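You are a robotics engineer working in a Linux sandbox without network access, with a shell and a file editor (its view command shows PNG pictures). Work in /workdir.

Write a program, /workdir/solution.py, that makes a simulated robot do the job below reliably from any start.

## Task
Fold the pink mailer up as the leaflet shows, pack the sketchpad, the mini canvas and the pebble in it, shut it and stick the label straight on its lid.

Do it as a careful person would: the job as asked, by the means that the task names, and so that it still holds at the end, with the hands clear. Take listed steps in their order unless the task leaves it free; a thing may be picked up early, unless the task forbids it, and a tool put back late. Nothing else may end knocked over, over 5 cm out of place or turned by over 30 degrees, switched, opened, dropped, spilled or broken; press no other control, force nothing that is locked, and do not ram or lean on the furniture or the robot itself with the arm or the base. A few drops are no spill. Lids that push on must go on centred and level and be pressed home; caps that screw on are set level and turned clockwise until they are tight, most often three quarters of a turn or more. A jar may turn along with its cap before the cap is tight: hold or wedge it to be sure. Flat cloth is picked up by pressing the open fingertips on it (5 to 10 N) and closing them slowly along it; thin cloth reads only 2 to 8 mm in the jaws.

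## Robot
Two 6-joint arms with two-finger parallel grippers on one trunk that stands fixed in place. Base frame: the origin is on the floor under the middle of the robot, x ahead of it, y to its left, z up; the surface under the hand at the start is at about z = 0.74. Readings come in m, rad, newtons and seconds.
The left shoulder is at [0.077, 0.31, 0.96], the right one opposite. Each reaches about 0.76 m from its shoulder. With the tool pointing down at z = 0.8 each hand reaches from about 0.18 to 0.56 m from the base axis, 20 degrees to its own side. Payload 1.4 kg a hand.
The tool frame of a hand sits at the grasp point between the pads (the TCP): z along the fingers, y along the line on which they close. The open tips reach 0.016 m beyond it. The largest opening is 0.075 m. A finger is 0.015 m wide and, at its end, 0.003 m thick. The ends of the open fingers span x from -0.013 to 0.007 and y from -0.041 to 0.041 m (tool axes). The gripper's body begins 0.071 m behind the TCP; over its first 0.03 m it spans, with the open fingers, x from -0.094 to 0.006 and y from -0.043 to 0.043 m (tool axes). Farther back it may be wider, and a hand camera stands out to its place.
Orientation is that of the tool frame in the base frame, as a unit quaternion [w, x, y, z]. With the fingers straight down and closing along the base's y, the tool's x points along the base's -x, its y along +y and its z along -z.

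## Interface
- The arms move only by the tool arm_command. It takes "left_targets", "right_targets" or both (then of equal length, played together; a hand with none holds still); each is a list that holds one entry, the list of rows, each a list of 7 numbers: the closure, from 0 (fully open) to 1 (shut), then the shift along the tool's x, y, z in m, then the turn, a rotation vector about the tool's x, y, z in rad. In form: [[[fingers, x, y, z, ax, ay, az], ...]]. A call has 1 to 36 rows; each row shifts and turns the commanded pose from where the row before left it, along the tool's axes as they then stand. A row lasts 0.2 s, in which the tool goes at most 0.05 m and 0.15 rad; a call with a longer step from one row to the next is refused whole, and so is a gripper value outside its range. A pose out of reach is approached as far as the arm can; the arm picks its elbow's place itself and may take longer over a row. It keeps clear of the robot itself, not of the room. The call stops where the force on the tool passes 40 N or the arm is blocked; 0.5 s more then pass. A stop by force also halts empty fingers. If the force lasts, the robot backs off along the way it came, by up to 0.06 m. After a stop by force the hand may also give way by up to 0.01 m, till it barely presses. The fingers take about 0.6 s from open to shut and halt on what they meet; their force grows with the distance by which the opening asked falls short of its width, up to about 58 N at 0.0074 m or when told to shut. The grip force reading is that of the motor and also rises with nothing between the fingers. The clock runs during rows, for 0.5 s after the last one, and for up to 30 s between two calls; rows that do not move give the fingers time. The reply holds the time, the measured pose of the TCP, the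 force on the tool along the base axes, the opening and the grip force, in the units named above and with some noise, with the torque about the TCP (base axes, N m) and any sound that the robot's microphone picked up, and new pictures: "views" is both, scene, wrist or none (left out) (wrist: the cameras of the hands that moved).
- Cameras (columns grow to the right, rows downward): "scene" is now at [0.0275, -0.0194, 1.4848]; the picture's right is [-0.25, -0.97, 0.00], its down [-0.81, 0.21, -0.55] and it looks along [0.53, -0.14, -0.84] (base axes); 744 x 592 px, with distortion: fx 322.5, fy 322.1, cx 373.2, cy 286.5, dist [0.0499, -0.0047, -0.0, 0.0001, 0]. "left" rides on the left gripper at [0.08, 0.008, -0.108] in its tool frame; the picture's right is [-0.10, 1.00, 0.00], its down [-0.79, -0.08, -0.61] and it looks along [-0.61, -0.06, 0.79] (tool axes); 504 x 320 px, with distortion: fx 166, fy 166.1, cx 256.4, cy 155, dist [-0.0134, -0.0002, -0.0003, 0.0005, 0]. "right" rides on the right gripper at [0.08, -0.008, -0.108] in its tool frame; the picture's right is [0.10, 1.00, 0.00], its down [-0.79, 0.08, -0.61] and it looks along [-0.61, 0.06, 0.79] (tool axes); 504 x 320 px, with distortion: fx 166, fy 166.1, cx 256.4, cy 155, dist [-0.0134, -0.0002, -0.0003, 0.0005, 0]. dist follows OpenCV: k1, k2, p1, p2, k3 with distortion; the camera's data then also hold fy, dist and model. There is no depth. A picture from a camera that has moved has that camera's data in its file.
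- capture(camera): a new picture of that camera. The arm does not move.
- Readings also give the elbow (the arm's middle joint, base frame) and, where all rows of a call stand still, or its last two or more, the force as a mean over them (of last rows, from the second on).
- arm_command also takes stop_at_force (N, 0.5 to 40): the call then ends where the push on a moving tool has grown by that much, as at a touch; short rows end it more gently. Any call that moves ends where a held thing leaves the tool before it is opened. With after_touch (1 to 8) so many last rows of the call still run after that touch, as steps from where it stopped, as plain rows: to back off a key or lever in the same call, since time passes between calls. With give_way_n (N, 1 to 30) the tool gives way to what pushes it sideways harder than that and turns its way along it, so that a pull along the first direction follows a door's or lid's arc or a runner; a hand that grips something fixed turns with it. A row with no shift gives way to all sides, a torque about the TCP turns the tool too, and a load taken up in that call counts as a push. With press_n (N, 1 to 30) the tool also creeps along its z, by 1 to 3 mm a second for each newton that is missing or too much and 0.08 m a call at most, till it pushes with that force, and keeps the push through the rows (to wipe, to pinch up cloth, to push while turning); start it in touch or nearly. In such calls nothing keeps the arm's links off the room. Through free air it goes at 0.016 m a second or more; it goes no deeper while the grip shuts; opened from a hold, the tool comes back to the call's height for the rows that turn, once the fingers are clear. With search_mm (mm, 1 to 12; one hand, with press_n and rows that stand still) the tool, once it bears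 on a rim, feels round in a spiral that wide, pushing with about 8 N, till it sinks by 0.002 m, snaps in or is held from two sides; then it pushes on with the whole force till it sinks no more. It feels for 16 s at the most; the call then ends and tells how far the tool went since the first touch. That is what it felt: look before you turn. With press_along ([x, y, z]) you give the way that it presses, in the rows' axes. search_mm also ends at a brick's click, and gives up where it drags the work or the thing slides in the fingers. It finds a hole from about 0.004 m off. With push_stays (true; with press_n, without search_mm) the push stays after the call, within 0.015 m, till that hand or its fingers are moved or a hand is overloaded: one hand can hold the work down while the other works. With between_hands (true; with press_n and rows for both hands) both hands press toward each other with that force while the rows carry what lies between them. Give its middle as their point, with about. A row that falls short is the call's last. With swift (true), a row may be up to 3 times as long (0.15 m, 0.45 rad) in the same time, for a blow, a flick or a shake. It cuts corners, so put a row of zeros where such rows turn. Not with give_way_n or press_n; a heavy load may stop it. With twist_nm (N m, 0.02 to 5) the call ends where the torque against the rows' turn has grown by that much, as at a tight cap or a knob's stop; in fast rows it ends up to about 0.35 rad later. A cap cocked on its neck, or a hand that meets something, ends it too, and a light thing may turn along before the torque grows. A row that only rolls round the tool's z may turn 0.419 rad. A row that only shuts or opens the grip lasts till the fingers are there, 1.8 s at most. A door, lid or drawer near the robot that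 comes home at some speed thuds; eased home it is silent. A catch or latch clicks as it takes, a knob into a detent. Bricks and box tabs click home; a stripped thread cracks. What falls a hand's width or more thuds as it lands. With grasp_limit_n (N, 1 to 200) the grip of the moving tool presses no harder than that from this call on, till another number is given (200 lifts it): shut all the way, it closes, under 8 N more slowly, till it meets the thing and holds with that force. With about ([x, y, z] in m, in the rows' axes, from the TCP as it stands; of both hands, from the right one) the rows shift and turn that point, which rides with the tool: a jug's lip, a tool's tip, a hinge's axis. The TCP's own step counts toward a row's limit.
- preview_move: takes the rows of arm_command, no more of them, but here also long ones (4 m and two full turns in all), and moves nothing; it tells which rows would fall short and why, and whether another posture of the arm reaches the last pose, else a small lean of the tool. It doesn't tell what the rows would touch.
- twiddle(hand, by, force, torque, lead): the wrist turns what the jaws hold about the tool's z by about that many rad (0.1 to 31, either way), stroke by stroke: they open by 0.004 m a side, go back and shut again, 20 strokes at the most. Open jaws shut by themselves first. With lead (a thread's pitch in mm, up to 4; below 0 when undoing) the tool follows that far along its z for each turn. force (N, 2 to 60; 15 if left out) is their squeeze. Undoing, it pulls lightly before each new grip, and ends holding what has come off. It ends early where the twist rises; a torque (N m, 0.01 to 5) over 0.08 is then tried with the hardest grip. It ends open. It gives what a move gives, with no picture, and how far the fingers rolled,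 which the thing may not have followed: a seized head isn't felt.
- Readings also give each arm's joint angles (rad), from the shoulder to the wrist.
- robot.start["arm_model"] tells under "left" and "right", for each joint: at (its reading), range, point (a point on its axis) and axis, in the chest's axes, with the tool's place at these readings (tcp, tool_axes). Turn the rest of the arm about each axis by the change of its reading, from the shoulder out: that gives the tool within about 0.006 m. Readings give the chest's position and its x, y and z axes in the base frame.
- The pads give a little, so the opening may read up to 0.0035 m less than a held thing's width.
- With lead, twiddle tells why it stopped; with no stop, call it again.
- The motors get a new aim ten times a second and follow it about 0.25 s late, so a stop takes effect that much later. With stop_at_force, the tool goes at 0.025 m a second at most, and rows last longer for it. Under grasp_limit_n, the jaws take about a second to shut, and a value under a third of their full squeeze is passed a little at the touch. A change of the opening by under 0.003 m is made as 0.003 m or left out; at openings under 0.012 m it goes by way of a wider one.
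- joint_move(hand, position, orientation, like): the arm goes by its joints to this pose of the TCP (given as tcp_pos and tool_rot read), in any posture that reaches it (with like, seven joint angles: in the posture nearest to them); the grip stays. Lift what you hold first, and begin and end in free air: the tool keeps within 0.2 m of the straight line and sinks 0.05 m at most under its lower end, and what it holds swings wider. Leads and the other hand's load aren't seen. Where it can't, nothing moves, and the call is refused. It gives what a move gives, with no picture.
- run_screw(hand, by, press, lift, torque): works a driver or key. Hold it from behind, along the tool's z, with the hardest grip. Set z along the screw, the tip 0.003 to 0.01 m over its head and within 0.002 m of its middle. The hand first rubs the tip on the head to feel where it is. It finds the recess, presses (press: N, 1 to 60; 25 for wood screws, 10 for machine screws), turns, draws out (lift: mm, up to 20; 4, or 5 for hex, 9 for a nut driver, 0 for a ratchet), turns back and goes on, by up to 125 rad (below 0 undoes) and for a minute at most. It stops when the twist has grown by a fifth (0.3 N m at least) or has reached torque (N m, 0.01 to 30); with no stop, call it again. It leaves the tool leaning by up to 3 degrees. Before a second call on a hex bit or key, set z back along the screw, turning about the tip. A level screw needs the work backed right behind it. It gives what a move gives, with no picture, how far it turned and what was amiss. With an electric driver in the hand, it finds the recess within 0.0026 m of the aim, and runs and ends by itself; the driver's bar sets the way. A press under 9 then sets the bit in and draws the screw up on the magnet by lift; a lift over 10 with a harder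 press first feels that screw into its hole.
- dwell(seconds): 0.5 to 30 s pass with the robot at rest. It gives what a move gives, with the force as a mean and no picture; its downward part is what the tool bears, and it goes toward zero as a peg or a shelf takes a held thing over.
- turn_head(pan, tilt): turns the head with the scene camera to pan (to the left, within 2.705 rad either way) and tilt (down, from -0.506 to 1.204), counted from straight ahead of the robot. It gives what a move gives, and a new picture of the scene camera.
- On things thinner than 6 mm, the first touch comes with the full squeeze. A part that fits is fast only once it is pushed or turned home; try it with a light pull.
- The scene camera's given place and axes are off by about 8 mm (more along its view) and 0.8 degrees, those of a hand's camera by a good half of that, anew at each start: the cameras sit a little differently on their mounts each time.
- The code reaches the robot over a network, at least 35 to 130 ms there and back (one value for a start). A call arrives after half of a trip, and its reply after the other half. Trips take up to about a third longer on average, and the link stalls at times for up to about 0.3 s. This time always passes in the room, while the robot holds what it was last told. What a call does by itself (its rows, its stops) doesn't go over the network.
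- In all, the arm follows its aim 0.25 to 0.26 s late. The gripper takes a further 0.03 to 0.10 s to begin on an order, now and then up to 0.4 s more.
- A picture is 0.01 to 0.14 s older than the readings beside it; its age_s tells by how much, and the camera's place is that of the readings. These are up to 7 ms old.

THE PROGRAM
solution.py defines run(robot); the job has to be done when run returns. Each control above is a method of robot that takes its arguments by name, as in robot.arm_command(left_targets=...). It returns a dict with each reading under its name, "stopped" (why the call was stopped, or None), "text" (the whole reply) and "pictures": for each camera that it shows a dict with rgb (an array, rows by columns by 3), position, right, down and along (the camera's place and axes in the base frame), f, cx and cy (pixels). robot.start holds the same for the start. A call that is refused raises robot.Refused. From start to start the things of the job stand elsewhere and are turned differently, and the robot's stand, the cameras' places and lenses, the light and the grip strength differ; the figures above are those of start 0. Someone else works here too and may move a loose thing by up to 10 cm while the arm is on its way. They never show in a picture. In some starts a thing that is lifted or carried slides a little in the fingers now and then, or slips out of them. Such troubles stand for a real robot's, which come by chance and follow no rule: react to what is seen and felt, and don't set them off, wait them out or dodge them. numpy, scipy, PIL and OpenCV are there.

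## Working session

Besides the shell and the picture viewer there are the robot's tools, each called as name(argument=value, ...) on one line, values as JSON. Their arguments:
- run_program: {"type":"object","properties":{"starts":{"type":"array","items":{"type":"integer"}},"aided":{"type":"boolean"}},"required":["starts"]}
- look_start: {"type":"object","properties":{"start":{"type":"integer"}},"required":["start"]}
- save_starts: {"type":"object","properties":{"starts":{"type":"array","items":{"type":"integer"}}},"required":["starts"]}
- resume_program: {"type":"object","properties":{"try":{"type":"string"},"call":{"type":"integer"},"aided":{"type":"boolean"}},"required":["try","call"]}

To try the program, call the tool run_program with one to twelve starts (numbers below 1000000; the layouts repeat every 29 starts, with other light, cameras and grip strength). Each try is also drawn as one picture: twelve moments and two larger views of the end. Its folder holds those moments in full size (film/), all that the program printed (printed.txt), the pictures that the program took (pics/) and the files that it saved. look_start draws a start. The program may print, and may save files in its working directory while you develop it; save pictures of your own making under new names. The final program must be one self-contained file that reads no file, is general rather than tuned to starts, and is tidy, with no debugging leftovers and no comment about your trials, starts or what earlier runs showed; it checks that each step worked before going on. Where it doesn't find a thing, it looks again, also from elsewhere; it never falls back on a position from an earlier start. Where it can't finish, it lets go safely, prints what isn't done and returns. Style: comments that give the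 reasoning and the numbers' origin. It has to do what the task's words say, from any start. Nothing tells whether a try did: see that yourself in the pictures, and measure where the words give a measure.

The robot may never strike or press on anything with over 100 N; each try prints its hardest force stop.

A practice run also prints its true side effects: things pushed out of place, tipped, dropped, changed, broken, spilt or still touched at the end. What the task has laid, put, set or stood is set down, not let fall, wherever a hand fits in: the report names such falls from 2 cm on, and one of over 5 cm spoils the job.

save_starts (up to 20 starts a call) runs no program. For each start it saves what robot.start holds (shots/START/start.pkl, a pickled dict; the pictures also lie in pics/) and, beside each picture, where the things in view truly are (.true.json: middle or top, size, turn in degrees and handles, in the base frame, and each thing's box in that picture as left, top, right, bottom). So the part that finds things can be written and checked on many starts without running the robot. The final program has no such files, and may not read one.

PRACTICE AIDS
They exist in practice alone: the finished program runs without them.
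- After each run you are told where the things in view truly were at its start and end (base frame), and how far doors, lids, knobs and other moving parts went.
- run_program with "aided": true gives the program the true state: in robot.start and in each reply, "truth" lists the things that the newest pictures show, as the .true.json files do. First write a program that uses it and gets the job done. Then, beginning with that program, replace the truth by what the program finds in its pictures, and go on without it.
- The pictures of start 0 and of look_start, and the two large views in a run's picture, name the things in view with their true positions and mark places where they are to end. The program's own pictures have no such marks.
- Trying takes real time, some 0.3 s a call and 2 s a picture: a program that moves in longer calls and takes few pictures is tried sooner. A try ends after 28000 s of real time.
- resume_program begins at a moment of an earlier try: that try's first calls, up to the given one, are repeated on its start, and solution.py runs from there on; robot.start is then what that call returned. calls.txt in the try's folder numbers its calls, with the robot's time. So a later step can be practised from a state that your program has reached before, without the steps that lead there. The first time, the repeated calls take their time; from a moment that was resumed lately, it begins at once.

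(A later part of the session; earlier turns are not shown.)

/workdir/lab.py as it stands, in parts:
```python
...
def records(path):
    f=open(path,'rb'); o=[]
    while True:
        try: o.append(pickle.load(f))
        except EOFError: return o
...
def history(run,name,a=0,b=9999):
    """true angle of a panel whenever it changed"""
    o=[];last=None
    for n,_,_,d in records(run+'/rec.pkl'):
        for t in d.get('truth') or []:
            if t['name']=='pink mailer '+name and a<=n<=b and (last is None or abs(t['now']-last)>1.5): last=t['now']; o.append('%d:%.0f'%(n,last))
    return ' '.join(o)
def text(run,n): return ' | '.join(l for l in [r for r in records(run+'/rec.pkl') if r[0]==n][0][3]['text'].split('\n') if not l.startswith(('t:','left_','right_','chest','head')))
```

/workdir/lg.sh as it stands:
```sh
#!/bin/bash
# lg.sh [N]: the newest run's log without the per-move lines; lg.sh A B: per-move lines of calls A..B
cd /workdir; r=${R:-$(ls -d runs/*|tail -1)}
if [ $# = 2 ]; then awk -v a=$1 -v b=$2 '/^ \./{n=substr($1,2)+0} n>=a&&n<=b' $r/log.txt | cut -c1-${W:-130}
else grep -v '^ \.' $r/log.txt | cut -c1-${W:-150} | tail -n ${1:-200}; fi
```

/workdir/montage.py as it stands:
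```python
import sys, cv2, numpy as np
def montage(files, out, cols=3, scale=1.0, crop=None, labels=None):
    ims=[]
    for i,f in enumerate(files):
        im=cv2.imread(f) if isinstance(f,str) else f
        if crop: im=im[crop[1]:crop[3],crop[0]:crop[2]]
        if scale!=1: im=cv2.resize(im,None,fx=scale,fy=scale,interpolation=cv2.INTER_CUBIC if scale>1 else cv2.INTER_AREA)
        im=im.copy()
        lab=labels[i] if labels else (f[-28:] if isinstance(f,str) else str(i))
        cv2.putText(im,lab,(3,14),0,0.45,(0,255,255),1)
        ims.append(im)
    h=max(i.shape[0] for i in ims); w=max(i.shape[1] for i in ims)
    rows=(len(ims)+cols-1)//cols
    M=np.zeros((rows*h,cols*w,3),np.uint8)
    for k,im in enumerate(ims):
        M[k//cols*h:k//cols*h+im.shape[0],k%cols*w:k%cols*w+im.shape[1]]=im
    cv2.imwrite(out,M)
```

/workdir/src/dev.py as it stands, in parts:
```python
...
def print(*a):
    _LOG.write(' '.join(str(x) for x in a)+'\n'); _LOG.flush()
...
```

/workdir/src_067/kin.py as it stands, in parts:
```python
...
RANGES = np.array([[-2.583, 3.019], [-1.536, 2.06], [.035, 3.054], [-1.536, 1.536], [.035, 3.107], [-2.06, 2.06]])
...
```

View /workdir/m1.png

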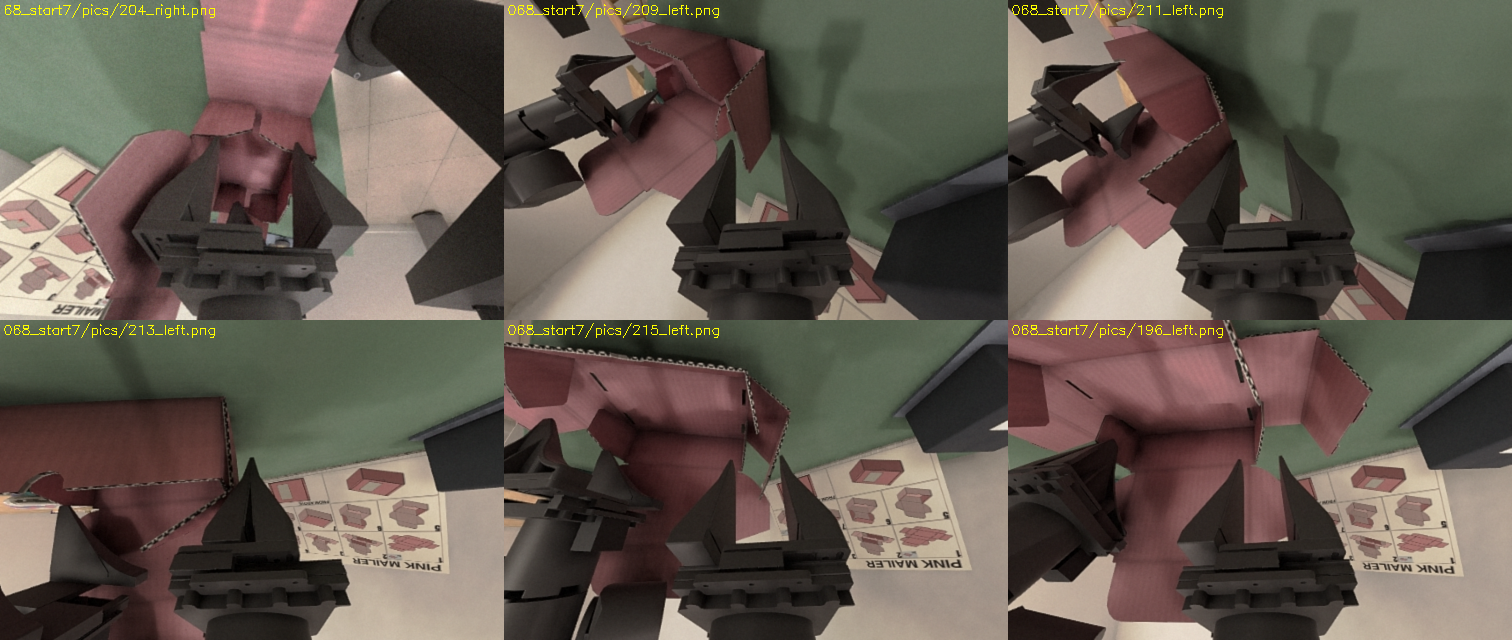

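```bash
cd /workdir && grep -n -i -E "raised|rest|seventy|^up|over|shut|home|both|one " runs/049_start7/log.txt | cut -c1-220; grep -n -B8 -A14 "raised" runs/049_start7/log.txt | cut -c1-170 | head -40; grep -n "roll_side\|capture(\|hold_ear(" runs/049_start7/solution.py
```

```text
15:rest BW=90 FW=90 LFE=82 LIW=13 LWT=52 RBE=88 RFE=92 RIW=19 RLW=-1 ROW=42 RWT=1 m=[403 -124 741]/-127.0/0
22:raised FW=90 LBE=90 LFE=90 LIW=13 LOW=90 LWT=51 RBE=87 RFE=92 RIW=19 RLW=-1 ROW=42 RWT=1 m=[403 -124 741]/-127.0/0
24:rest FW=90 LBE=80 LFE=85 LIW=14 LOW=42 LWT=51 RBE=87 RFE=92 RIW=19 RLW=-1 ROW=42 RWT=1 m=[403 -124 741]/-127.0/0
26:seventy FW=90 LBE=89 LFE=89 LIW=19 LOW=85 LWT=64 RBE=87 RFE=92 RIW=19 RLW=-1 ROW=42 RWT=1 m=[403 -124 741]/-127.0/0
28:up FW=90 LBE=90 LFE=90 LIW=19 LOW=90 LWT=68 RBE=87 RFE=92 RIW=19 RLW=-1 ROW=42 RWT=1 m=[403 -124 741]/-127.0/0
30:over FW=89 LBE=90 LFE=90 LIW=54 LOW=90 LWT=90 RBE=87 RFE=92 RIW=19 RLW=-1 ROW=42 RWT=1 m=[403 -124 741]/-127.0/0
32:shut FW=89 LBE=90 LFE=90 LIW=104 LOW=90 LWT=77 RBE=88 RFE=92 RIW=19 RLW=-1 ROW=42 RWT=1 m=[404 -124 741]/-127.0/0
35:home LBE=90 LFE=90 LIW=92 LOW=90 LWT=88 RBE=88 RFE=92 RIW=19 RLW=-1 ROW=42 RWT=1 m=[404 -124 741]/-127.0/0
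39:left done BW=86 FW=89 LBE=90 LFE=90 LIW=92 LOW=90 LWT=88 RBE=82 RFE=85 TF=-1 m=[403 -124 741]/-127.0/0
59:rest FW=88 LBE=90 LFE=90 LIW=93 LOW=90 LWT=87 RFE=80 RIW=16 RLW=-1 ROW=27 RWT=37 m=[431 -136 741]/-90.0/0
66:raised LBE=90 LFE=90 LIW=93 LOW=90 LWT=87 RBE=90 RFE=90 RIW=16 ROW=90 RWT=36 m=[431 -137 741]/-90.0/0
68:rest FW=88 LBE=90 LFE=90 LIW=93 LOW=90 LWT=87 RBE=83 RFE=84 RIW=16 ROW=47 RWT=36 m=[431 -137 741]/-90.0/0
70:seventy LBE=90 LFE=90 LIW=93 LOW=90 LWT=87 RBE=89 RFE=89 RIW=20 ROW=89 RWT=45 m=[431 -137 741]/-90.0/0
72:up LBE=90 LFE=90 LIW=93 LOW=90 LWT=87 RBE=90 RFE=90 RIW=25 ROW=90 RWT=53 m=[431 -137 741]/-90.0/0
74:over BW=86 FW=88 LBE=90 LFE=90 LIW=93 LOW=90 LWT=87 RBE=90 RFE=90 RIW=45 ROW=90 RWT=99 m=[431 -137 741]/-90.0/0
76:shut FW=88 LBE=90 LFE=90 LIW=93 LOW=90 LWT=87 RBE=90 RFE=90 RIW=109 ROW=90 RWT=71 m=[431 -137 741]/-90.0/0
79:home FW=88 LBE=90 LFE=90 LIW=93 LOW=90 LWT=87 RBE=90 RFE=90 RIW=86 RLW=-1 ROW=90 RWT=93 m=[431 -137 741]/-90.0/0
14-look13 l  155/110 dm[-4 -5 -0] E[5 4 4][1 3 -0] Lo=17 Lt=58(52) Li=12(13) Rfe=86(92)
15-rest BW=90 FW=90 LFE=82 LIW=13 LWT=52 RBE=88 RFE=92 RIW=19 RLW=-1 ROW=42 RWT=1 m=[403 -124 741]/-127.0/0
16-MARK creased 202
17-roll_side ['left', -1, -0.015, -25]
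18- .15 l [-192 -15 101] e [-5 -0 1] [0 1 0] F [1 -3 -0] g35.3/0  
19- .16 l [-181 -16 59] e [1 -1 -1] [-0 0 -0] F [1 0 2] g40.3/0  
20-look17 l  165/67 dm[-9 -2 -1] E[2 2 3][1 2 -2] front=90(90) back=89(90) Lo=13(16) Lt=57(52) Li=11(13) Rfe=86(92)
21- .18 l [-84 -17 51] e [-3 2 -1] [0 -0 0] F [-4 1 1] g0.0/43  
22:raised FW=90 LBE=90 LFE=90 LIW=13 LOW=90 LWT=51 RBE=87 RFE=92 RIW=19 RLW=-1 ROW=42 RWT=1 m=[403 -124 741]/-127.0/0
23- .20 l [-133 -18 68] e [-2 0 -4] [-0 0 0] F [-0 0 -0] g40.1/0  
24-rest FW=90 LBE=80 LFE=85 LIW=14 LOW=42 LWT=51 RBE=87 RFE=92 RIW=19 RLW=-1 ROW=42 RWT=1 m=[403 -124 741]/-127.0/0
25- .22 l [-59 -24 77] e [16 -5 1] [-0 -3 -2] F [-2 2 0] g40.3/0  
26-seventy FW=90 LBE=89 LFE=89 LIW=19 LOW=85 LWT=64 RBE=87 RFE=92 RIW=19 RLW=-1 ROW=42 RWT=1 m=[403 -124 741]/-127.0/0
27- .24 l [-53 -23 72] e [5 -3 0] [-0 -1 -1] F [-4 1 2] g36.5/1  
28-up FW=90 LBE=90 LFE=90 LIW=19 LOW=90 LWT=68 RBE=87 RFE=92 RIW=19 RLW=-1 ROW=42 RWT=1 m=[403 -124 741]/-127.0/0
29- .26 l [-49 -21 33] e [3 -1 2] [-0 -1 -0] F [0 -1 3] g36.3/1  
30-over FW=89 LBE=90 LFE=90 LIW=54 LOW=90 LWT=90 RBE=87 RFE=92 RIW=19 RLW=-1 ROW=42 RWT=1 m=[403 -124 741]/-127.0/0
31- .28 l [-83 -17 28] e [3 3 12] [1 -2 1] F [0 1 5] g8.6/56  
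32-shut FW=89 LBE=90 LFE=90 LIW=104 LOW=90 LWT=77 RBE=88 RFE=92 RIW=19 RLW=-1 ROW=42 RWT=1 m=[404 -124 741]/-127.0/0
33- .30 l [-79 -21 16] e [0 -1 0] [-0 -1 1] F [-1 -1 2] g19.6/0  
34- .31 l [-81 -23 80] e [-1 -3 -5] [-1 0 -0] F [-0 1 0] g0.0/43  heard: click, click
35-home LBE=90 LFE=90 LIW=92 LOW=90 LWT=88 RBE=88 RFE=92 RIW=19 RLW=-1 ROW=42 RWT=1 m=[404 -124 741]/-127.0/0
36-MARK rolled 220
--
58-look51 r  157/107 dm[-5 -2 0] E[1 -2 -1][-1 -0 -2] Ro=27(27) Rt=58(37) Ri=12(16)
59-rest FW=88 LBE=90 LFE=90 LIW=93 LOW=90 LWT=87 RFE=80 RIW=16 RLW=-1 ROW=27 RWT=37 m=[431 -136 741]/-90.0/0
60-MARK creased2 240
61-roll_side ['right', 1, -0.015, -22]
62- .53 r [195 -18 103] e [1 2 3] [0 -1 0] F [-1 0 1] g35.3/0  
63- .54 r [190 -22 58] e [1 -2 -2] [-0 -0 -0] F [0 -1 -0] g40.5/0  
64-look55 r  148/59 dm[-4 -1 1] E[1 -2 -2][-1 -0 -2] front=88(88) back=86 Ro=26(27) Rt=58(37) Ri=12(16)
65- .56 r [95 -20 50] e [7 -2 -2] [0 -1 -0] F [4 0 2] g0.0/43  
66:raised LBE=90 LFE=90 LIW=93 LOW=90 LWT=87 RBE=90 RFE=90 RIW=16 ROW=90 RWT=36 m=[431 -137 741]/-90.0/0
67- .58 r [141 -17 70] e [1 0 -2] [-0 -0 -0] F [0 -1 -1] g39.7/0  
68-rest FW=88 LBE=90 LFE=90 LIW=93 LOW=90 LWT=87 RBE=83 RFE=84 RIW=16 ROW=47 RWT=36 m=[431 -137 741]/-90.0/0
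69- .60 r [74 -22 79] e [-10 -5 4] [-1 3 1] F [1 1 0] g39.7/0  
70-seventy LBE=90 LFE=90 LIW=93 LOW=90 LWT=87 RBE=89 RFE=89 RIW=20 ROW=89 RWT=45 m=[431 -137 741]/-90.0/0
71- .62 r [65 -23 75] e [-1 -5 3] [-1 1 0] F [6 -1 3] g35.9/1  
72-up LBE=90 LFE=90 LIW=93 LOW=90 LWT=87 RBE=90 RFE=90 RIW=25 ROW=90 RWT=53 m=[431 -137 741]/-90.0/0
73- .64 r [60 -20 31] e [0 -2 -1] [-0 0 0] F [-1 -1 2] g35.9/1  
576:    view = View(G.robot.capture(camera=arm.side)['pictures'][arm.side])
630:            for t in S.capture(camera=c).get('truth',[]):
822:def hold_ear(G, A, s, pitch):
837:def capture(G, A, s, tilt):
878:def roll_side(G, A, s, Y, pitch):
966:    G.first(roll_side,[(L,-1,-.015,p) for p in (-18,-25,-32)]); G.mark('rolled')
972:    G.first(roll_side,[(R,1,-.015,p) for p in (-22,-30,-15)])
```

```bash
cd /workdir && R=runs/068_start5 W=150 ./lg.sh 166 187
```

```text
 .166 l [-103 -17 97] e [-1 -2 0] [-0 0 -0] F [1 -1 0] g32.4/0 
look167 l  196/65 dm[2 -1 -1] d[0 -1 -1] front=34 back=90(92) lid=2 Lbe=71(71) Lo=1
 .168 l [-91 20 41] e [-0 -3 4] [-0 -0 -1] F [-0 -2 2] g2.0/54 
 .169 l [-92 19 37] e [-2 -1 2] [-0 0 -0] F [-2 2 12] g2.0/55 
> capture R 1 0 
 .170 r [95 -20 127] e [3 -1 -1] [-0 0 -0] F [0 1 -1] g32.0/0 
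 .171 r [99 -102 93] e [1 1 -2] [-0 0 -0] F [1 -0 1] g65.9/0 
look172 r  184/24 dm[-2 -2 -1] d[-1 2 -1] front=33 back=90(92) Lbe=71(90) Lo=1(12) Rfe=70(71) Rbe=85
 .173 r [102 -36 60] e [9 -3 -1] [-1 -1 0] F [2 -2 8] g65.9/0 
one Lbe=90 Lo=11 dm[2 2 1] 
 .175 r [100 -2 57] e [8 -2 -5] [-1 -1 0] F [1 0 18] g60.8/0 
> roll_side L -1 -18 32 ease -0.18 out of reach SLACK
 .176 l [-99 -27 110] e [-3 1 -1] [0 -0 0] F [-0 1 -1] g32.0/0 
 .177 l [-184 -15 83] e [-1 -0 -2] [-0 0 -0] F [-1 2 0] g39.8/0 
look178 l  201/60 dm[-2 -0 -0] d[-0 1 0] front=92(91) back=86 Lo=3(4) Lt=49(51) Li=16(13) Rfe=86(74)
 .179 l [-143 -15 72] e [-5 -0 0] [0 1 -0] F [-0 -1 1] g40.2/0 
rest Li=21 Lt=56 Rbe=123 Rfe=110 back=92 dm[-16 -34 -2] 
 .181 l [-84 -9 34] e [9 6 18] [2 2 0] F [6 -1 6] g28.1/52 the left forearm leant on something, up to 4 N
shut Lbe=74 Lfe=70 Li=-15 Lt=148 Rbe=121 Rfe=103 dm[-13 -32 -3] 
 .184 l [-92 -12 125] e [1 3 5] [1 -0 -0] F [1 -2 -0] g40.2/0 
look185 l BAD 48/115 dm[25 15 -1] d[-15 -18 -2] front=92(52) back=86(48) Lfe=81(42) Lo=90 Lt=90(80) Li=90(3) Rfe=86(72) Rbe=86(142)
locking the left side: the mailer is not as it was thought to be
== looking round | call 185 t 414 real 618 [423 -98 -122]
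 .186 l [-97 -28 163] e [-4 -1 -9] [-1 1 0] F [0 -0 1] g60.1/0 the right forearm leant on something, up to 5 N
 .187 r [86 -1 137] e [-8 -2 -4] [-0 3 -0] F [1 -0 -2] g74.9/0 
```

```bash
cd /workdir && R=runs/068_start7 W=130 ./lg.sh 186 221; python3 -c "
from lab import *
for n in ['left outer wall','left back ear','left front ear','right front ear']: print(n,history('runs/068_start7',n))
"
```

```text
 .188 r [94 50 108] e [1 0 -4] [-0 -0 0] F [0 0 1] g41.0/0 
look189 r  172/72 dm[-1 6 1] d[-1 1 0] back=46(47) Rfe=86(61) Rbe=86(73)
 .190 r [89 59 51] e [-1 -0 -1] [0 -0 0] F [1 -0 -0] g2.1/56 
 .191 r [90 59 52] e [-0 1 -1] [0 -0 0] F [-2 1 -1] g2.1/57 
 .192 r [96 82 52] e [-4 1 -1] [0 1 -0] F [1 -1 0] g2.1/56 
 .193 r [92 51 111] e [-1 1 -1] [0 0 0] F [1 -0 -0] g41.0/0 
look194 r  179/56 dm[-1 6 0] d[3 -1 -0] back=46(47) Rfe=86(61) Rbe=86(73)
> hold_base L -0.015 -0.025 (-12 -27) 
 .195 r [410 32 229] e [-2 2 -1] [1 0 0] F [-0 0 -1] g41.0/0 
 .196 l [-15 -27 94] e [0 -2 0] [-0 0 0] F [-2 -2 0] g0.0/39 
 .197 l [-16 -32 -1] e [-1 -7 -5] [-1 0 -0] F [-1 -0 17] g0.0/39 
> raise_wall R 1 1 25 -42 1 
 .198 r [92 55 110] e [-1 2 -2] [0 -0 0] F [1 -1 0] g41.0/0 
look199 r  159/52 dm[-1 5 0] d[-0 -0 0] back=46(47) Lfe=81(73) Lbe=80(73) Rfe=86(61) Rbe=86(73)
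 .200 r [92 67 86] e [-1 1 -1] [0 0 0] F [1 -1 0] g41.0/0 
 .201 r [91 58 53] e [0 -0 1] [-0 -0 -0] F [2 -2 2] g2.1/56 
 .202 l [-17 -24 94] e [-2 1 0] [0 0 0] F [-0 1 -1] g0.0/39 
 .203 l [-441 -456 231] e [-0 -2 1] [-0 0 -0] F [-1 0 0] g0.0/40 
 .204 r [90 19 31] e [-0 1 -1] [0 -0 0] F [-1 0 6] g2.1/56 
stroke Rfe=61 back=86 dm[2 -4 -0] 
> hold_ear L -1 -33 
 .206 l [-97 -17 97] e [-1 -1 1] [0 0 0] F [0 -1 1] g32.1/0 
look207 l  164/54 dm[-2 5 1] d[0 1 1] front=51 back=86 lid=-3 Lfe=81(73) Lbe=85 Lo=43(42) Rfe=86(61)
 .208 l [-88 25 42] e [2 -0 3] [0 -0 -1] F [-1 -1 0] g1.9/56 
 .209 l [-86 14 34] e [4 -6 0] [-1 -1 -1] F [1 1 12] g1.9/56 
> capture R 1 12 
 .210 r [91 -18 127] e [-1 1 -1] [0 0 0] F [0 0 -1] g31.9/0 
 .211 r [92 -84 102] e [0 -1 -4] [-0 -0 0] F [-0 -1 0] g65.5/0 
look212 r  185/34 dm[-1 7 1] d[1 -4 4] front=49 back=91(91) Lfe=81(73) Lo=43(29) Rfe=86(61) Rbe=88
 .213 r [99 -42 48] e [8 -9 -13] [-2 -2 0] F [0 -3 2] g65.5/0 
one Lfe=73 Lo=28 Rbe=73 Rfe=58 dm[1 -7 -1] 
locking the left side: the finger has slipped off the front ear
== looking round | call 214 t 500 real 696 [409 -121 -115]
 .215 l [-93 -30 111] e [0 -2 -1] [-0 0 0] F [1 0 -1] g32.1/0 
 .216 r [107 -10 99] e [-2 4 -1] [-0 0 0] F [-1 -1 -0] g75.0/0 
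 .217 l [-478 -421 230] e [-0 -0 0] [-0 -0 -0] F [-0 0 0] g32.1/0 
 .218 r [409 -0 227] e [-0 5 -3] [-0 -0 0] F [1 0 -0] g75.0/0 
look220 s  334/40 dm[-1 5 0] d[-5 -1 1] base=0 front=49 back=45 Rfe=86(58) Rbe=88(69)
> overview R 0.36 -0.241 -20 
 .221 r [130 3 191] e [0 0 1] [0 0 0] F [0 -1 0] g75.0/0 
look222 r  275/51 dm[-1 5 0] d[0 0 -0] Rfe=86(58) Rbe=88(69)
look223 r  278/54 dm[-1 5 0] d[0 0 -0] base=-0 front=48(49) back=46(46) Rfe=86(58) Rbe=86(69)
== locking the left side | call 223 t 520 real 717 [410 -121 -114]
> bring_there (0.41 -0.121 -114) ease 0.87 the other arm 
> hold_base L -0.015 -0.025 (-12 -27) 
left outer wall 0:-0 97:40 105:43 106:12 108:24 118:26 155:28 162:12 169:5 171:11 173:17 175:88 177:47 206:42 208:39 209:35 210:29 215:36
left back ear 0:0 65:62 66:27 68:90 69:43 70:49 71:147 72:74 74:124 75:74 162:89 170:78 175:89 190:73 204:81 208:90 209:87 216:74 237:89 245:74 262:84 266:90 267:89 274:74 291:88 295:90 297:88
left front ear 0:-0 81:21 84:79 85:36 86:62 87:140 88:73 90:124 91:74 106:77 108:73 175:90 177:74
right front ear 0:-0 49:61 50:26 52:87 53:42 54:47 55:143 56:73 58:124 59:73 90:71 121:90 124:73 126:90 129:73 167:88 169:97 173:90 175:69 177:61 213:58 271:56
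```

```bash
cd /workdir && R=runs/068_start13 W=130 ./lg.sh | sed -n 1,400p | awk '/locking the left side \| call/{c++} c>=1 && c<=2' | head -60; echo ------; R=runs/068_start16 W=130 ./lg.sh 400 | awk '/locking the left side \| call/{c++} c>=1 && c<=1' | head -50
```

```text
== locking the left side | call 162 t 361 real 523 [429 -227 -80]
> bring_there (0.4 -0.21 -119) ease 0.30 the card meets things 
> drag R 1 1 -8 (0.4 -0.21 -119) ease 0.97 the card meets things 
look164 r  252/19 dm[4 4 1] d[1 1 0] back=-1(-0) Rbe=73(74)
look169 r  243/21 dm[5 3 2] d[0 -0 1] back=-1(-0) Rbe=74(74)
> hold_base L -0.015 -0.025 (-12 -27) 
> raise_wall R 1 1 20 -42 1 ease 0.30 the other arm 
look174 r  245/19 dm[5 3 2] d[0 0 0] back=-1(-0) Rbe=74(74)
stroke Rbe=89 back=62 dm[-6 -5 -2] 
look180 r  150/51 dm[6 3 1] d[0 -2 -1] back=20(21) Rbe=75(74)
stroke Rbe=88 back=82 dm[-6 -4 -2] 
look185 r  152/37 dm[5 3 1] d[-1 -1 -1] back=34(34) Rbe=75(74)
stroke Rbe=88 back=92 dm[-4 -2 -3] 
> hold_ear L -1 -33 
look192 l  201/62 dm[4 3 1] d[-0 1 -1] front=33 back=91(92) lid=2 Lbe=69(70) Lo=2
> capture R 1 12 
look197 r  225/37 dm[5 3 1] d[2 2 -1] front=33 back=90(92) Lbe=69(90) Lo=2(12) Rfe=71(71) Rbe=86
one Lbe=90 Lo=8 dm[-5 -3 -1] 
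locking the left side: no room to roll side: out of reach
== looking round | call 200 t 450 real 619 [406 -205 -122]
look205 s  367/54 dm[3 3 0] d[-0 0 -0] base=0 front=44 back=45(47) Rfe=86(72) Rbe=73(74)
> overview R 0.345 -0.31 -20 
look207 r  242/63 dm[3 3 1] d[1 0 0] Rfe=86(72)
look208 r  243/62 dm[4 3 1] d[0 -0 0] base=0 front=45(45) back=46(47) Rfe=86(72) Rbe=73(74)
== locking the left side | call 208 t 469 real 638 [396 -190 -130]
> bring_there (0.38 -0.24 -110) ease 0.73 the card meets things 
> drag R -1 1 -8 (0.38 -0.24 -110) ease 0.73 the card meets things 
look210 r  194/61 dm[4 4 1] d[1 1 0] back=46(47) Lfe=81(72) Lbe=73(73) Lo=3(13)
look215 r  210/52 dm[5 3 1] d[2 4 -1] back=46(46) Lfe=81(72) Lbe=73(73) Lo=3(14)
> hold_base L -0.015 -0.025 (-12 -27) 
> raise_wall R 1 1 20 -42 1 
look221 r  168/62 dm[5 2 1] d[-0 -0 0] back=45(46) Lfe=81(72) Lo=3(14) Rfe=86(71) Rbe=74(74)
stroke Rbe=88 Rfe=71 back=89 dm[-6 -1 -2] 
> hold_ear L -1 -33 
look229 l  212/72 dm[6 2 2] d[-0 1 -0] front=45 back=88(89) lid=-0 Lfe=81(72) Lbe=73(73) Lo=11 Rfe=86(71)
> capture R 1 12 
look234 r  181/43 dm[7 1 1] d[10 -4 1] front=44(45) back=91(92) Lfe=81(72) Lbe=73(88) Rfe=86(71) Rbe=88
one Lbe=88 Lfe=72 Rbe=74 Rfe=67 dm[-7 -1 -0] 
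> roll_side L -1 -38 44 ease 0.81 other things 
look240 l BAD 115/111 dm[7 1 1] d[-2 1 1] front=90 back=90(73) lid=0(9) Lo=11(12) Lt=48(50) Li=16(12) Rfe=86(72) Rbe=86(74)
locking the left side: the mailer is not as it was thought to be
== looking round | call 240 t 554 real 737 [393 -239 -111]
look246 s  423/43 dm[3 4 1] d[-3 -0 0] base=1 front=46(47) back=45(46) Rfe=86(72) Rbe=73(74)
> overview R 0.337 -0.355 -20 
look248 r  275/46 dm[3 3 1] d[0 -1 0] Rfe=86(72)
look249 r  278/47 dm[3 3 1] d[-0 -0 0] base=1 front=46(47) back=46(46) Rfe=86(72) Rbe=72(74)
------
== locking the left side | call 153 t 341 real 525 [375 -210 -54]
> bring_there (0.36 -0.18 -128) ease 0.09 the card meets things 
> drag R 1 1 -8 (0.36 -0.18 -128) ease 0.75 the card meets things 
look155 r  244/20 dm[7 4 1] d[-0 2 0] back=-1(-0) Rbe=72(72)
look160 r  244/17 dm[8 5 1] d[-5 -5 0] back=-1(0) Rbe=73(73)
> hold_base L -0.015 -0.025 (-12 -27) 
> raise_wall R 1 1 25 -42 1 ease 0.40 the strokes are too short 
look165 r  238/20 dm[8 4 0] d[0 -0 -0] back=-1(0) Rbe=73(73)
stroke Rbe=88 back=66 dm[-9 -6 -1] 
look171 r  150/47 dm[9 4 1] d[-1 -2 -1] back=24(25) Rbe=73(73)
locking the left side: out of reach
== looking round | call 175 t 400 real 597 [362 -180 -128]
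  letting go: out of reach
look179 s  342/23 dm[4 6 1] d[-28 19 -2] base=27 front=37(37) back=26(29) Rbe=72(73)
> overview R 0.312 -0.301 -20 
look181 r  271/28 dm[2 7 1] d[-2 1 -0] 
look182 r  274/25 dm[2 7 1] d[-0 0 0] base=29 front=36(37) back=28(29) Rbe=72(73)
```

```bash
cd /workdir && cat src/shut.py; grep -n -i -B6 -A3 "pinch" runs/055_start7/log.txt | cut -c1-170 | head -50
```

```text
# ------------------------------------------------------------------------------------------------------------ the lid
#
# The lid stands upright on the back wall at an angle of 0, and is shut at 90.

LID_LENGTH = .1151


def on_lid(lid, along, depth=0):
    """Y and Z of the point so far along the lid from its crease and so deep on its inner side."""
    return np.array([.059, .064]) + polar(along, 90 + lid) - polar(depth, lid)


def on_tuck(lid, tuck, r, off=0):
    """The same for the point r along the tuck flap and off its outer face."""
    return on_lid(lid, LID_LENGTH + r * cos(tuck) + off * sin(tuck), r * sin(tuck) - off * cos(tuck))


def glance(G, arm, s, loose):
    """Looks at the box from beside its lid."""
    def from_there(G, lean, Y):
        G.jump(arm, way(G.box.frame, [s * .17, Y, .15], FRONT, (s * lean, 0), gap=.05, wait=1))

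    G.do(from_there, [(lean, Y) for Y in (.04, 0) for lean in (45, 30)])
    look(G, arm, .004, loose)


def fold_tuck(G, arm, s, slant, last):
    """Grips the tuck flap from its end and rolls it over; it then rests at about 48 degrees."""
    box = G.box

    def W(lid, tuck, gap=0, back=0, **pace):
        flap = box.frame @ pose(rot([math.radians(lid + tuck), 0, 0]), [s * .056, *on_tuck(lid, tuck, .02)])
        return Way(flap @ pose(axes([-s * cos(slant), 0, -sin(slant)], -UP)), TIP + back * UP, gap, **pace)

    glance(G, arm, s, {'lid': 3, ('wing', s): 4})
    lid, rest = box.angle['lid'], 48
    G.jump(arm, W(lid, 0, .05, .1))
    G.move(arm, W(lid, 0, .045, .04, wait=1))
    G.move(arm, G.trimmed(arm, W(lid, 0, .045, speed=.1)))
    G.clasp(arm, 0)
    confirm_grip(G, arm, 'the tuck flap')
    box.expect({'lid': 4, 'tuck': 6}, {'tuck': rest})
    G.move(arm, *[W(lid - 6 * u, last * u, turn=.55) for u in np.linspace(0, 1, 7)[1:]])
    G.say('tuck', arm)  #dev
    confirm_grip(G, arm, 'the tuck flap', most=.008)
    G.move(arm, W(lid, (rest + last) / 2), W(lid, rest + 8), W(lid, rest + 8, .035), W(lid, rest + 8, .035, .1))
    box.bend({'tuck': rest})
    box.expect({})


def fold_wing(G, arm, s, lean, twist):
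    """Sweeps a wing in with one finger and pinches it against the lid with the other one behind that.

    A wing has to rest at 88 to 95 degrees: with less it lands on the side wall, with more it is in the tuck flap's way.
    Only a bend to about 168 degrees leaves that much, and the jaws' gap sets this bend whatever the arm's error.
    """
    box, name = G.box, ('wing', s)

    def V(X, depth, gap, along=.064, lid=0, push=(0, 0, 0), **pace):
        # X and depth are those of the front finger's pad.
        w = way(box.frame @ pose(spin(s * twist), [s * X, *on_lid(box.angle['lid'] + lid, along, depth)]), (0, 0, 0), (-s, 0, 0),
                (s * lean, 0), FRONT, gap, **pace)
        w.push = box.frame[:3, :3] @ np.asarray(push, float)
        return w

    def W(wing, off=.005, r=.04, force=0, up=0, **pace):
        return V(.082 + r * cos(wing) + off * sin(wing), r * sin(wing) - off * cos(wing), .062, np.interp(wing, (40, 100), (.054, .064)) + up,
                 push=force * np.array([-s * sin(wing), -cos(wing), 0]), **pace)

    G.jump(arm, W(box.angle[name], .015, .085, up=.045, wait=1))
    look(G, arm, loose={'lid': 3, name: 5})
    start = box.angle[name]
    # An unbroken crease takes up to 5.5 N and pushes the lid along before it gives. A wing that is nearly there is pinched harder.
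    fresh, tight = start < 15, np.interp(start, (70, 86), (.014, .011))
    sweep = [W(a, force=np.interp(a, (0, 24, 50, 100), (2, 5.5, 4, 3.5) if fresh else (1, 2, 3, 3.5)),
               lid=fresh * np.interp(a, (0, 24, 50, 90), (2, 12, 7, 0)), speed=.07) for a in np.linspace(start, 108, 2 + round((108 - start) / 14))]
    box.expect({'lid': 4, name: 7}, {name: 90}, {name: 62}, {name: 30})
    G.move(arm, W(start, .022, .07, up=.02), W(start, .022, speed=.1), *sweep, V(.066, .042, .046, push=(-3 * s, 0, 0), wait=1),
           V(.048, .037, .038, push=(-6 * s, 0, 0), speed=.06, wait=1), V(.042, tight - .0015, tight, speed=.05, wait=2))
    G.say('pinched', arm)  #dev
    G.move(arm, V(.05, .036, .046, speed=.08), V(.062, .064, OPEN, speed=.1), V(.1, .064, OPEN, .08), V(.14, .064, OPEN, .11, wait=1))
    check(G, arm)


def shut_lid(G, arm, X, lean):
    """One fingertip behind the lid and one on the tuck flap squeeze the two into a V and swing that down.

    The flap's end then passes inside the front wall, against which it springs and so keeps the lid shut. The V is taken
    only 24 mm from its point, since it would squirt out of a wider grip under the 8 N that break the lid's crease.
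    """
    box, r = G.box, .024

    def at(p, q, share=.5, force=0, **pace):
        return pair(box.frame, [X, *p], [X, *q], (arm.s, 0, 0), (arm.s * lean, 0), share, push=downward(force), **pace)

    def over(lid, tuck, off, up=0, **pace):
        q = on_tuck(lid, tuck, r, .002) + [0, up]
        return at(q + [r * sin(tuck) + .003 + off, 0], q, **pace)

    def wedge(lid, tuck, force, **pace):
        return at(on_lid(lid, LID_LENGTH - r, -.002), on_tuck(lid, tuck, r, .002), force=force, speed=.07, turn=.45, **pace)

    def on_top(lid, slope=8, gap=.05, off=0, speed=.05, **pace):
        p = on_lid(lid, .088, -.002 - off)
        return at(p, p - polar(gap, slope), 0, speed=speed, **pace)

    tuck = box.angle['tuck']
    G.jump(arm, over(box.angle['lid'], tuck, .025, .05, wait=1))
    look(G, arm, .006, {'lid': 3, ('wing', -1): 2, ('wing', 1): 2})
    lid, flaps = box.angle['lid'], ('tuck', ('wing', -1), ('wing', 1))
    box.expect({'lid': 5, 'tuck': 8}, {'lid': 90, **dict.fromkeys(flaps, 90)}, *[{'lid': a, 'tuck': 68} for a in (70, 45, 20, lid)])
    G.move(arm, over(lid, tuck, .025, .012), over(lid, tuck, .025, speed=.06),
           *[over(lid + more, a, off, force=force, speed=.06) for more, a, off, force in ((4, 70, .02, 3), (8, 95, .012, 5), (10, 115, .003, 6.5))],
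           wedge(lid + 12, 126, 7, wait=1))
    G.say('down', arm)  #dev
    G.move(arm, wedge(20, 126, 8), wedge(30, 128, 6), wedge(42, 131, 4), wedge(54, 132, 3))
    G.say('54', arm)  #dev
    G.move(arm, wedge(62, 132, 3), wedge(72, 126, 3))
    G.say('72', arm)  #dev
    G.move(arm, on_top(74, 30, .04, force=3), on_top(78, 12, force=3), on_top(90, force=5, speed=.04), on_top(90, force=12, wait=2),
           on_top(90, off=.003), on_top(90, off=.03), on_top(90, off=.12, speed=.2, wait=1))
    check(G, arm, .008)


def tuck_in(G):
    G.do(fold_tuck, [(G.left, -1, slant, last) for last in (115, 108) for slant in (0, 10)])


def wing_in(G, s):
    G.do(fold_wing, [(G.arms[s > 0], s, 40, twist) for twist in (12, 16, 8, 20, 4)])


def shut_box(G):
    G.do(shut_lid, [(G.right, X, lean) for X in (0, .02) for lean in (25, 32, 18)])
3- .2 l [-96 -27 110] e [-0 -1 0] [-0 -0 -0] F [-1 -1 -0] g45.2/0  
4-look3 l  153/46 dm[-3 7 1] d[-0 0 -1][0 -0 -0][-1 1 0] q[-16 2 2 26 -4 -1] lid=-0(-1) tuck=56(55) Lw=69(69)
5- .4 l [-97 -28 39] e [-2 -1 -1] [-0 0 0] F [0 -0 1] g8.7/56  
6- .5 l [-97 -29 40] e [-1 -1 -0] [0 0 -0] F [-1 -0 0] g8.7/56  
7- .6 l [-97 -31 40] e [-0 1 -0] [0 0 -0] F [1 1 -0] g8.7/56  
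8- .7 l [-96 -33 37] e [1 -2 -3] [-0 -0 -0] F [1 -1 6] g8.7/56  
9:pinch_tuck ['right', 1, 25]
10- .8 r [25 76 238] e [2 0 2] [1 0 0] F [1 -2 -1] g34.8/0  
11- .9 r [24 42 232] e [1 -0 0] [0 -0 0] F [1 1 1] g61.7/0  
12- .10 r [28 47 148] e [5 21 -4] [5 -1 -1] F [-0 -1 2] g40.1/1  
13-narrow L=-8 LLW=69 RLW=-1 TF=148 m=[413 -108 741]/-94.0/0
14- .12 r [26 55 142] e [3 -0 3] [-1 -0 -0] F [0 -0 3] g7.4/53  
15:pinched L=1 LLW=68 RLW=-1 TF=172 m=[413 -108 741]/-94.0/0
16- .14 r [23 14 224] e [-1 1 -0] [-0 0 -0] F [1 0 0] g60.0/0  
17-rest L=-1 LLW=68 RLW=-1 TF=93 m=[413 -108 742]/-94.0/0
18- .16 r [318 -88 188] e [-1 2 -2] [-0 0 -0] F [-0 2 -0] g60.0/0  
19-parked L=-1 LLW=68 TF=93 m=[413 -108 742]/-94.0/0
20-MARK tuck 326
21:pinch_wing ['right', 1, 40]
22- .18 r [149 133 165] e [2 -1 3] [1 -0 0] F [-1 -4 -0] g60.0/0  
23- .19 r [148 102 157] e [-0 0 -0] [0 -0 0] F [1 1 1] g63.1/0  
24-look20 r  86/26 dm[-3 8 1] d[-2 1 2][-0 0 -0][-0 2 -0] q[6 0 1 -9 -12 -18] lid=-1(-1) tuck=93(93) Lw=69(68) Rw=-2(-1)
25- .21 r [31 24 133] e [-9 0 4] [0 2 0] F [2 2 -1] g37.8/2  
26-narrow L=-1 LLW=68 RLW=139 TF=90 m=[411 -107 743]/-95.0/1
27- .23 r [28 49 133] e [-6 2 4] [0 1 0] F [1 0 1] g13.7/0  
28:pinched L=-2 LLW=67 RLW=167 TF=77 m=[411 -107 743]/-95.0/1
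29- .25 r [134 -0 176] e [0 -1 1] [0 -0 -0] F [-0 -1 0] g74.9/0  
30-rest L=-1 LLW=67 RLW=90 m=[411 -107 742]/-95.0/0
31- .27 r [321 -80 188] e [-0 3 -2] [-0 0 0] F [-1 1 0] g74.9/0  
```

```bash
cd /workdir && R=runs/068_start7 W=130 ./lg.sh 45 62; python3 -c "
from lab import *
for n,nm,k,d in records('runs/068_start7/rec.pkl'):
    if 47<=n<=60 and 'right_moment' in d: print(n,d['right_force'],d['right_moment'],d['right_opening'],d['right_finger_force'],[t['now'] for t in d.get('truth') or [] if t['name'].endswith('right front ear')], d['t'])
print([t for t in d.get('truth') or [] if 'ear' in t['name']][:1])
"
```

```text
 .45 r [81 -88 77] e [0 -3 -1] [-0 0 -0] F [-0 1 -1] g75.0/0 
look46 r  294/30 dm[-1 -1 0] d[-1 -1 0] Rfe=2(0)
 .47 r [108 -85 0] e [4 0 -2] [-0 -1 0] F [2 1 19] g56.4/10 
 .48 r [92 -84 1] e [5 1 -2] [1 -1 0] F [1 0 20] g56.2/10 
 .49 r [89 -84 1] e [2 1 -4] [0 -0 -0] F [2 -1 14] g50.5/8 
 .50 r [82 -82 12] e [1 3 1] [0 0 -0] F [0 -0 -0] g74.7/0 
 .51 r [83 -86 1] e [2 -1 -2] [-0 0 -0] F [1 1 20] g57.6/8 
 .52 r [80 -85 0] e [-4 0 -5] [0 1 -1] F [0 -1 14] g43.5/8 
 .53 r [81 -82 12] e [-0 3 1] [0 0 -0] F [-0 -1 -0] g74.7/0 
 .54 r [97 -85 2] e [16 0 -1] [0 -3 0] F [3 1 20] g45.8/0 
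 .55 r [70 -85 -13] e [-14 0 -19] [1 5 -1] F [-0 -1 10] g2.3/56 
 .56 r [82 -82 11] e [1 3 -0] [0 0 -0] F [0 -0 1] g75.0/0 
 .57 r [81 -86 2] e [-0 -1 -1] [-0 0 0] F [0 -0 2] g74.9/0 
 .58 r [81 -86 0] e [-6 -1 -5] [-1 6 -2] F [7 -3 22] g2.7/56 
 .59 r [79 -83 79] e [1 2 1] [0 -0 -0] F [1 -1 -0] g50.3/0 
look60 r  256/23 dm[-1 -0 -0] d[-0 8 -0] Rfe=79(73)
== creasing the blank | call 60 t 143 real 216 [430 -142 -77]
> raise_ear R -1 1 -16 
 .61 r [-83 88 80] e [-2 3 0] [0 0 -0] F [1 -4 0] g75.0/0 
look62 r  214/38 dm[-1 0 -0] d[0 1 0] Lbe=1(1)
47 [1.2, -1.4, 19.4] [0.18, 0.07, 0.03] 0.0564 10.4 [0.2] 110.8
48 [0.6, -0.6, 19.6] [0.56, 0.19, 0.02] 0.0562 9.8 [0.9] 112.2
49 [-0.3, -2.3, 13.6] [0.02, 0.07, 0.07] 0.0505 8.2 [60.7] 115.4
50 [-0.3, -0.5, -0.3] [-0.01, -0.02, -0.02] 0.0747 0.0 [25.9] 118.4
51 [1.3, -1.0, 20.3] [0.53, 0.17, -0.08] 0.0576 8.1 [25.9] 121.4
52 [-1.2, -0.3, 14.0] [0.01, -0.06, -0.02] 0.0435 7.5 [87.2] 124.2
53 [-0.6, 0.0, -0.1] [-0.02, -0.01, 0.0] 0.0747 0.1 [41.9] 127.2
54 [1.8, -3.1, 19.9] [0.37, 0.12, -0.03] 0.0458 0.1 [46.8] 130.2
55 [-0.6, 0.1, 9.6] [-0.12, 0.37, 0.14] 0.0023 55.8 [142.8] 133.0
56 [-0.1, -0.5, 0.6] [-0.03, 0.0, -0.02] 0.075 0.0 [72.7] 136.1
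57 [0.0, -0.3, 1.5] [0.07, 0.01, 0.02] 0.0749 0.1 [72.7] 136.9
58 [-1.2, -7.5, 21.8] [2.3, -0.1, 0.29] 0.0027 55.5 [124.5] 139.9
59 [-1.0, -1.3, -0.4] [-0.05, 0.03, -0.01] 0.0503 0.1 [72.8] 142.9
[{'name': 'pink mailer left back ear', 'centre': [0.477, -0.051, 0.771], 'handles': [[0.458, -0.044, 0.766]], 'moves': 'turns', 'axis': [-0.04, 0.01, 1.0], 'pivot': [0.502, -0.06, 0.774], 'now': 88.0, 'shut_open': [90.0, 0.0]}]
```

```bash
cd /workdir && R=runs/068_start16 W=200 ./lg.sh 170 177; python3 -c "
from lab import *
r='runs/068_start16'
for n in (174,175,176): print(n,text(r,n)[:400]); d=[x for x in records(r+'/rec.pkl') if x[0]==n][0][3]; print(d['right_joint angles'],d['left_joint angles'])
print(RANGES.T)
"; echo; R=runs/068_start8 W=150 ./lg.sh 400 | head -42
```

```text
 .170 r [105 81 48] e [2 2 -1] [-0 0 0] F [-0 0 -0] g45.6/0 
look171 r  150/47 dm[9 4 1] d[-1 -2 -1] back=24(25) Rbe=73(73)
 .172 r [93 82 49] e [2 4 0] [-1 -0 -0] F [2 -0 0] g2.3/52 
 .173 l [-15 -24 94] e [0 1 0] [-0 -0 -0] F [-0 -0 -0] g0.0/40 
 .174 l [-443 -520 231] e [1 -1 1] [-0 0 -0] F [-1 -0 -0] g0.0/40 
 .175 r [91 28 43] e [0 0 0] [0 0 0] F [-1 -3 10] g2.3/52 
locking the left side: out of reach
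== looking round | call 175 t 400 real 597 [362 -180 -128]
 .176 r [101 20 33] e [0 0 0] [0 0 0] F [-1 0 0] g22.0/0 
  letting go: out of reach
 .177 r [326 86 226] e [1 -3 -4] [-1 -1 -0] F [-1 -1 -1] g22.0/0 
look179 s  342/23 dm[4 6 1] d[-28 19 -2] base=27 front=37(37) back=26(29) Rbe=72(73)
> overview R 0.312 -0.301 -20 
174 left joints allow a turn about the tool's z of: [1.222, -2.967]
[-0.202, 0.862, 0.0, 1.497, 1.222, 1.363, 0.431] [-0.724, 0.044, 0.0, 1.745, 1.346, 1.559, -0.728]
175 right hand out of reach, approached as far as the arm can: row 12 (row 12: the arm would meet the robot's body; short by 0.012 m and 0.087 rad) | right joints allow a turn about the tool's z of: [1.047, 0.0]
[0.316, 0.063, 0.0, 2.66, 0.061, 2.07, 0.869] [-0.724, 0.044, 0.0, 1.745, 1.346, 1.559, -0.728]
176 right hand out of reach, approached as far as the arm can: row 3 (row 3: the arm would meet the robot's body; short by 0.027 m and 0.017 rad) | right joints allow a turn about the tool's z of: [1.047, 0.0]
[0.312, 0.087, 0.0, 2.677, 0.065, 2.059, 0.874] [-0.724, 0.044, 0.0, 1.747, 1.346, 1.559, -0.728]
[[-2.58 -1.54  0.04 -1.54  0.04 -2.06]
 [ 3.02  2.06  3.05  1.54  3.11  2.06]]

== looking round | call 0 t 0 real 0 [450 -150 -90]
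look5 s  447/6 dm[1 -10 -1] d[3 3 -1] 
> overview L 0.378 -0.102 25 
look7 l  401/22 dm[-0 -5 -1] d[-1 5 0] 
> overview R 0.438 -0.202 -25 
look10 r  338/15 dm[-1 -4 -1] d[-1 1 -0] 
find 12 sketchpad 1.02 [417 311 762] -22 err[2 -2]-1
find 12 mini canvas 0.99 [508 321 762] -16 err[3 -3]-1
find 12 pebble 1.03 [481 246 758] -0 err[2 -2]19
find 12 label 1.17 [619 240 821] 71 err[3 -3]-0
== creasing the blank | call 12 t 36 real 41 [436 -146 -111]
> lift_flap R 1 0 
look14 r  258/19 dm[-2 -5 -1] d[-1 -1 -0] Ri=0(0)
look20 r  255/20 dm[-1 -7 -1] d[1 -2 -0] Ri=18(19)
== creasing the blank | call 20 t 52 real 68 [436 -149 -111]
> lift_flap R -1 -32 ease 0.81 out of reach 
look22 r  242/30 dm[-5 -5 -1] d[-4 2 1] Li=0(0)
creasing the blank: stopped in row 11 (right hand): the arm was blocked (hand on something outside); the commanded pose is now the measured one
== looking round | call 25 t 67 real 92 [432 -147 -111]
look29 s  454/6 dm[-3 -4 -0] d[-1 0 1] Li=18
> overview R 0.384 -0.27 -20 
look31 r  375/27 dm[-3 -4 -0] d[-0 -0 0] 
look32 r  377/25 dm[-3 -4 -0] d[-0 -0 0] Li=11
== creasing the blank | call 32 t 82 real 113 [434 -150 -109]
> raise_ear R 1 1 -24 
look34 r  222/28 dm[-3 -6 -0] d[-0 -2 -0] Rbe=-0(0)
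look48 r  219/25 dm[-3 -8 -0] d[-1 -0 1] Rbe=79(70)
== creasing the blank | call 48 t 122 real 175 [433 -152 -108]
> raise_ear R 1 -1 0 ease 0.77 the table's edge 
look50 r  304/39 dm[-5 -4 -1] d[-2 4 -0] Rfe=1(0) Rbe=79(70)
creasing the blank: stopped in row 11 (right hand): the force on the tool passed its limit at 40 N (the readings are from after the stop); the command
== looking round | call 56 t 142 real 207 [431 -148 -109]
  letting go: stopped in row 6 (right hand): the force on the tool passed its limit at 40 N (the readings are from after the stop); the commanded pose
look60 s  438/28 dm[-4 -5 -0] d[-3 3 0] Rfe=70(69) Rbe=79(69)
> overview R 0.402 -0.272 -20 
look62 r  363/30 dm[-4 -4 -1] d[0 1 -0] Rbe=79(69)
look63 r  363/35 dm[-4 -4 -1] d[0 0 -0] Rfe=81(69) Rbe=79(69)
== creasing the blank | call 63 t 158 real 228 [452 -151 -109]
> raise_ear R -1 1 -32 ease 0.89 the mailer 
look65 r  207/33 dm[-5 -5 -0] d[-1 -2 0] Lbe=1(0) Rbe=79(69)
creasing the blank: stopped in row 13 (right hand): the arm was blocked (hand on something outside); the commanded pose is now the measured one
== looking round | call 68 t 172 real 243 [451 -152 -108]
```

```bash
cd /workdir && R=runs/068_start8 W=120 ./lg.sh 21 26;  R=runs/068_start8 W=120 ./lg.sh 50 57; R=runs/068_start8 W=120 ./lg.sh 64 68; R=runs/068_start9 W=120 ./lg.sh 400 | grep -v "^look\|^find\|overview" | head -24
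```

```text
 .21 r [-157 -3 83] e [-1 -3 1] [0 0 -0] F [2 -0 0] g74.7/0 
look22 r  242/30 dm[-5 -5 -1] d[-4 2 1] Li=0(0)
 .23 r [-185 -4 1] e [-6 -4 -5] [-1 2 -1] F [-1 -1 16] g61.6/1 
 .24 r [-165 -2 1] e [-5 -2 -6] [-1 2 -1] F [-3 1 18] g57.3/9 
 .25 r [-184 1 33] e [0 0 0] [0 0 0] F [0 -1 -0] g51.2/0 stops so far: 1 stopped in row 11 (right hand): the arm was blo
creasing the blank: stopped in row 11 (right hand): the arm was blocked (hand on something outside); the commanded pose 
== looking round | call 25 t 67 real 92 [432 -147 -111]
 .26 r [-147 -30 49] e [5 -4 -11] [-2 -2 0] F [-0 0 -2] g70.7/0 stops so far: 1
 .51 r [109 -86 -1] e [5 -1 -3] [0 -2 0] F [0 1 16] g56.6/10 stops so far: 1
 .52 r [92 -86 -0] e [5 -1 -3] [-0 -1 1] F [0 0 18] g56.6/10 stops so far: 1
 .53 r [90 -87 0] e [3 -2 -5] [-1 1 0] F [10 -9 26] g50.2/9 stops so far: 1
 .54 r [81 -87 12] e [-0 -2 1] [-0 -0 -0] F [1 1 -1] g75.0/0 stops so far: 1
 .55 r [85 -89 -0] e [4 -4 -3] [-1 -1 0] F [-0 0 20] g57.1/9 stops so far: 1
 .56 r [99 -89 27] e [0 0 0] [0 0 0] F [2 -4 10] g42.3/4 stops so far: 2, the hardest at 40 N stopped in row 11 (right h
creasing the blank: stopped in row 11 (right hand): the force on the tool passed its limit at 40 N (the readings are fro
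== looking round | call 56 t 142 real 207 [431 -148 -109]
 .57 r [81 -75 30] e [0 0 0] [0 0 0] F [-1 0 0] g61.9/1 stops so far: 3, the hardest at 40 N stopped in row 6 (right han
  letting go: stopped in row 6 (right hand): the force on the tool passed its limit at 40 N (the readings are from after
 .64 r [-82 86 83] e [-1 1 1] [-0 0 0] F [2 -2 -0] g74.9/0 stops so far: 3, the hardest at 40 N
look65 r  207/33 dm[-5 -5 -0] d[-1 -2 0] Lbe=1(0) Rbe=79(69)
 .66 r [-108 81 0] e [-5 -4 -6] [-1 1 0] F [-1 0 16] g55.7/6 stops so far: 3, the hardest at 40 N
 .67 r [-90 82 0] e [-3 -3 -7] [-1 1 -0] F [-3 1 17] g53.1/7 stops so far: 3, the hardest at 40 N
 .68 r [-105 87 34] e [0 0 0] [0 0 0] F [-0 -1 0] g45.9/0 stops so far: 4, the hardest at 40 N stopped in row 13 (right 
creasing the blank: stopped in row 13 (right hand): the arm was blocked (hand on something outside); the commanded pose 
== looking round | call 68 t 172 real 243 [451 -152 -108]
== looking round | call 0 t 0 real 0 [450 -150 -90]
== creasing the blank | call 12 t 33 real 40 [453 -222 -130]
> lift_flap R 1 0 
== creasing the blank | call 20 t 50 real 62 [443 -227 -131]
> raise_ear R 1 1 -24 
creasing the blank: stopped in row 13 (right hand): the force on the tool passed its limit at 40 N (the readings are fro
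== looking round | call 25 t 60 real 77 [444 -225 -131]
== creasing the blank | call 32 t 77 real 99 [464 -209 -121]
> raise_ear R 1 1 -32 
creasing the blank: stopped in row 13 (right hand): the arm was blocked (hand on something outside); the commanded pose 
== looking round | call 36 t 87 real 112 [463 -210 -122]
== creasing the blank | call 43 t 101 real 133 [477 -192 -121]
> raise_ear R 1 1 -32 
creasing the blank: stopped in row 13 (right hand): the arm was blocked (hand on something outside); the commanded pose 
== looking round | call 47 t 111 real 144 [476 -192 -121]
== creasing the blank | call 54 t 124 real 162 [492 -174 -122]
> raise_ear R 1 -1 -16 ease 0.91 a joint ends 
creasing the blank: stopped in row 13 (right hand): the force on the tool passed its limit at 43 N (the readings are fro
== looking round | call 59 t 138 real 179 [488 -170 -122]
== creasing the blank | call 66 t 155 real 200 [491 -173 -121]
> raise_ear R 1 -1 -16 
creasing the blank: stopped in row 11 (right hand): the force on the tool passed its limit at 40 N (the readings are fro
== looking round | call 71 t 168 real 214 [487 -170 -121]
```

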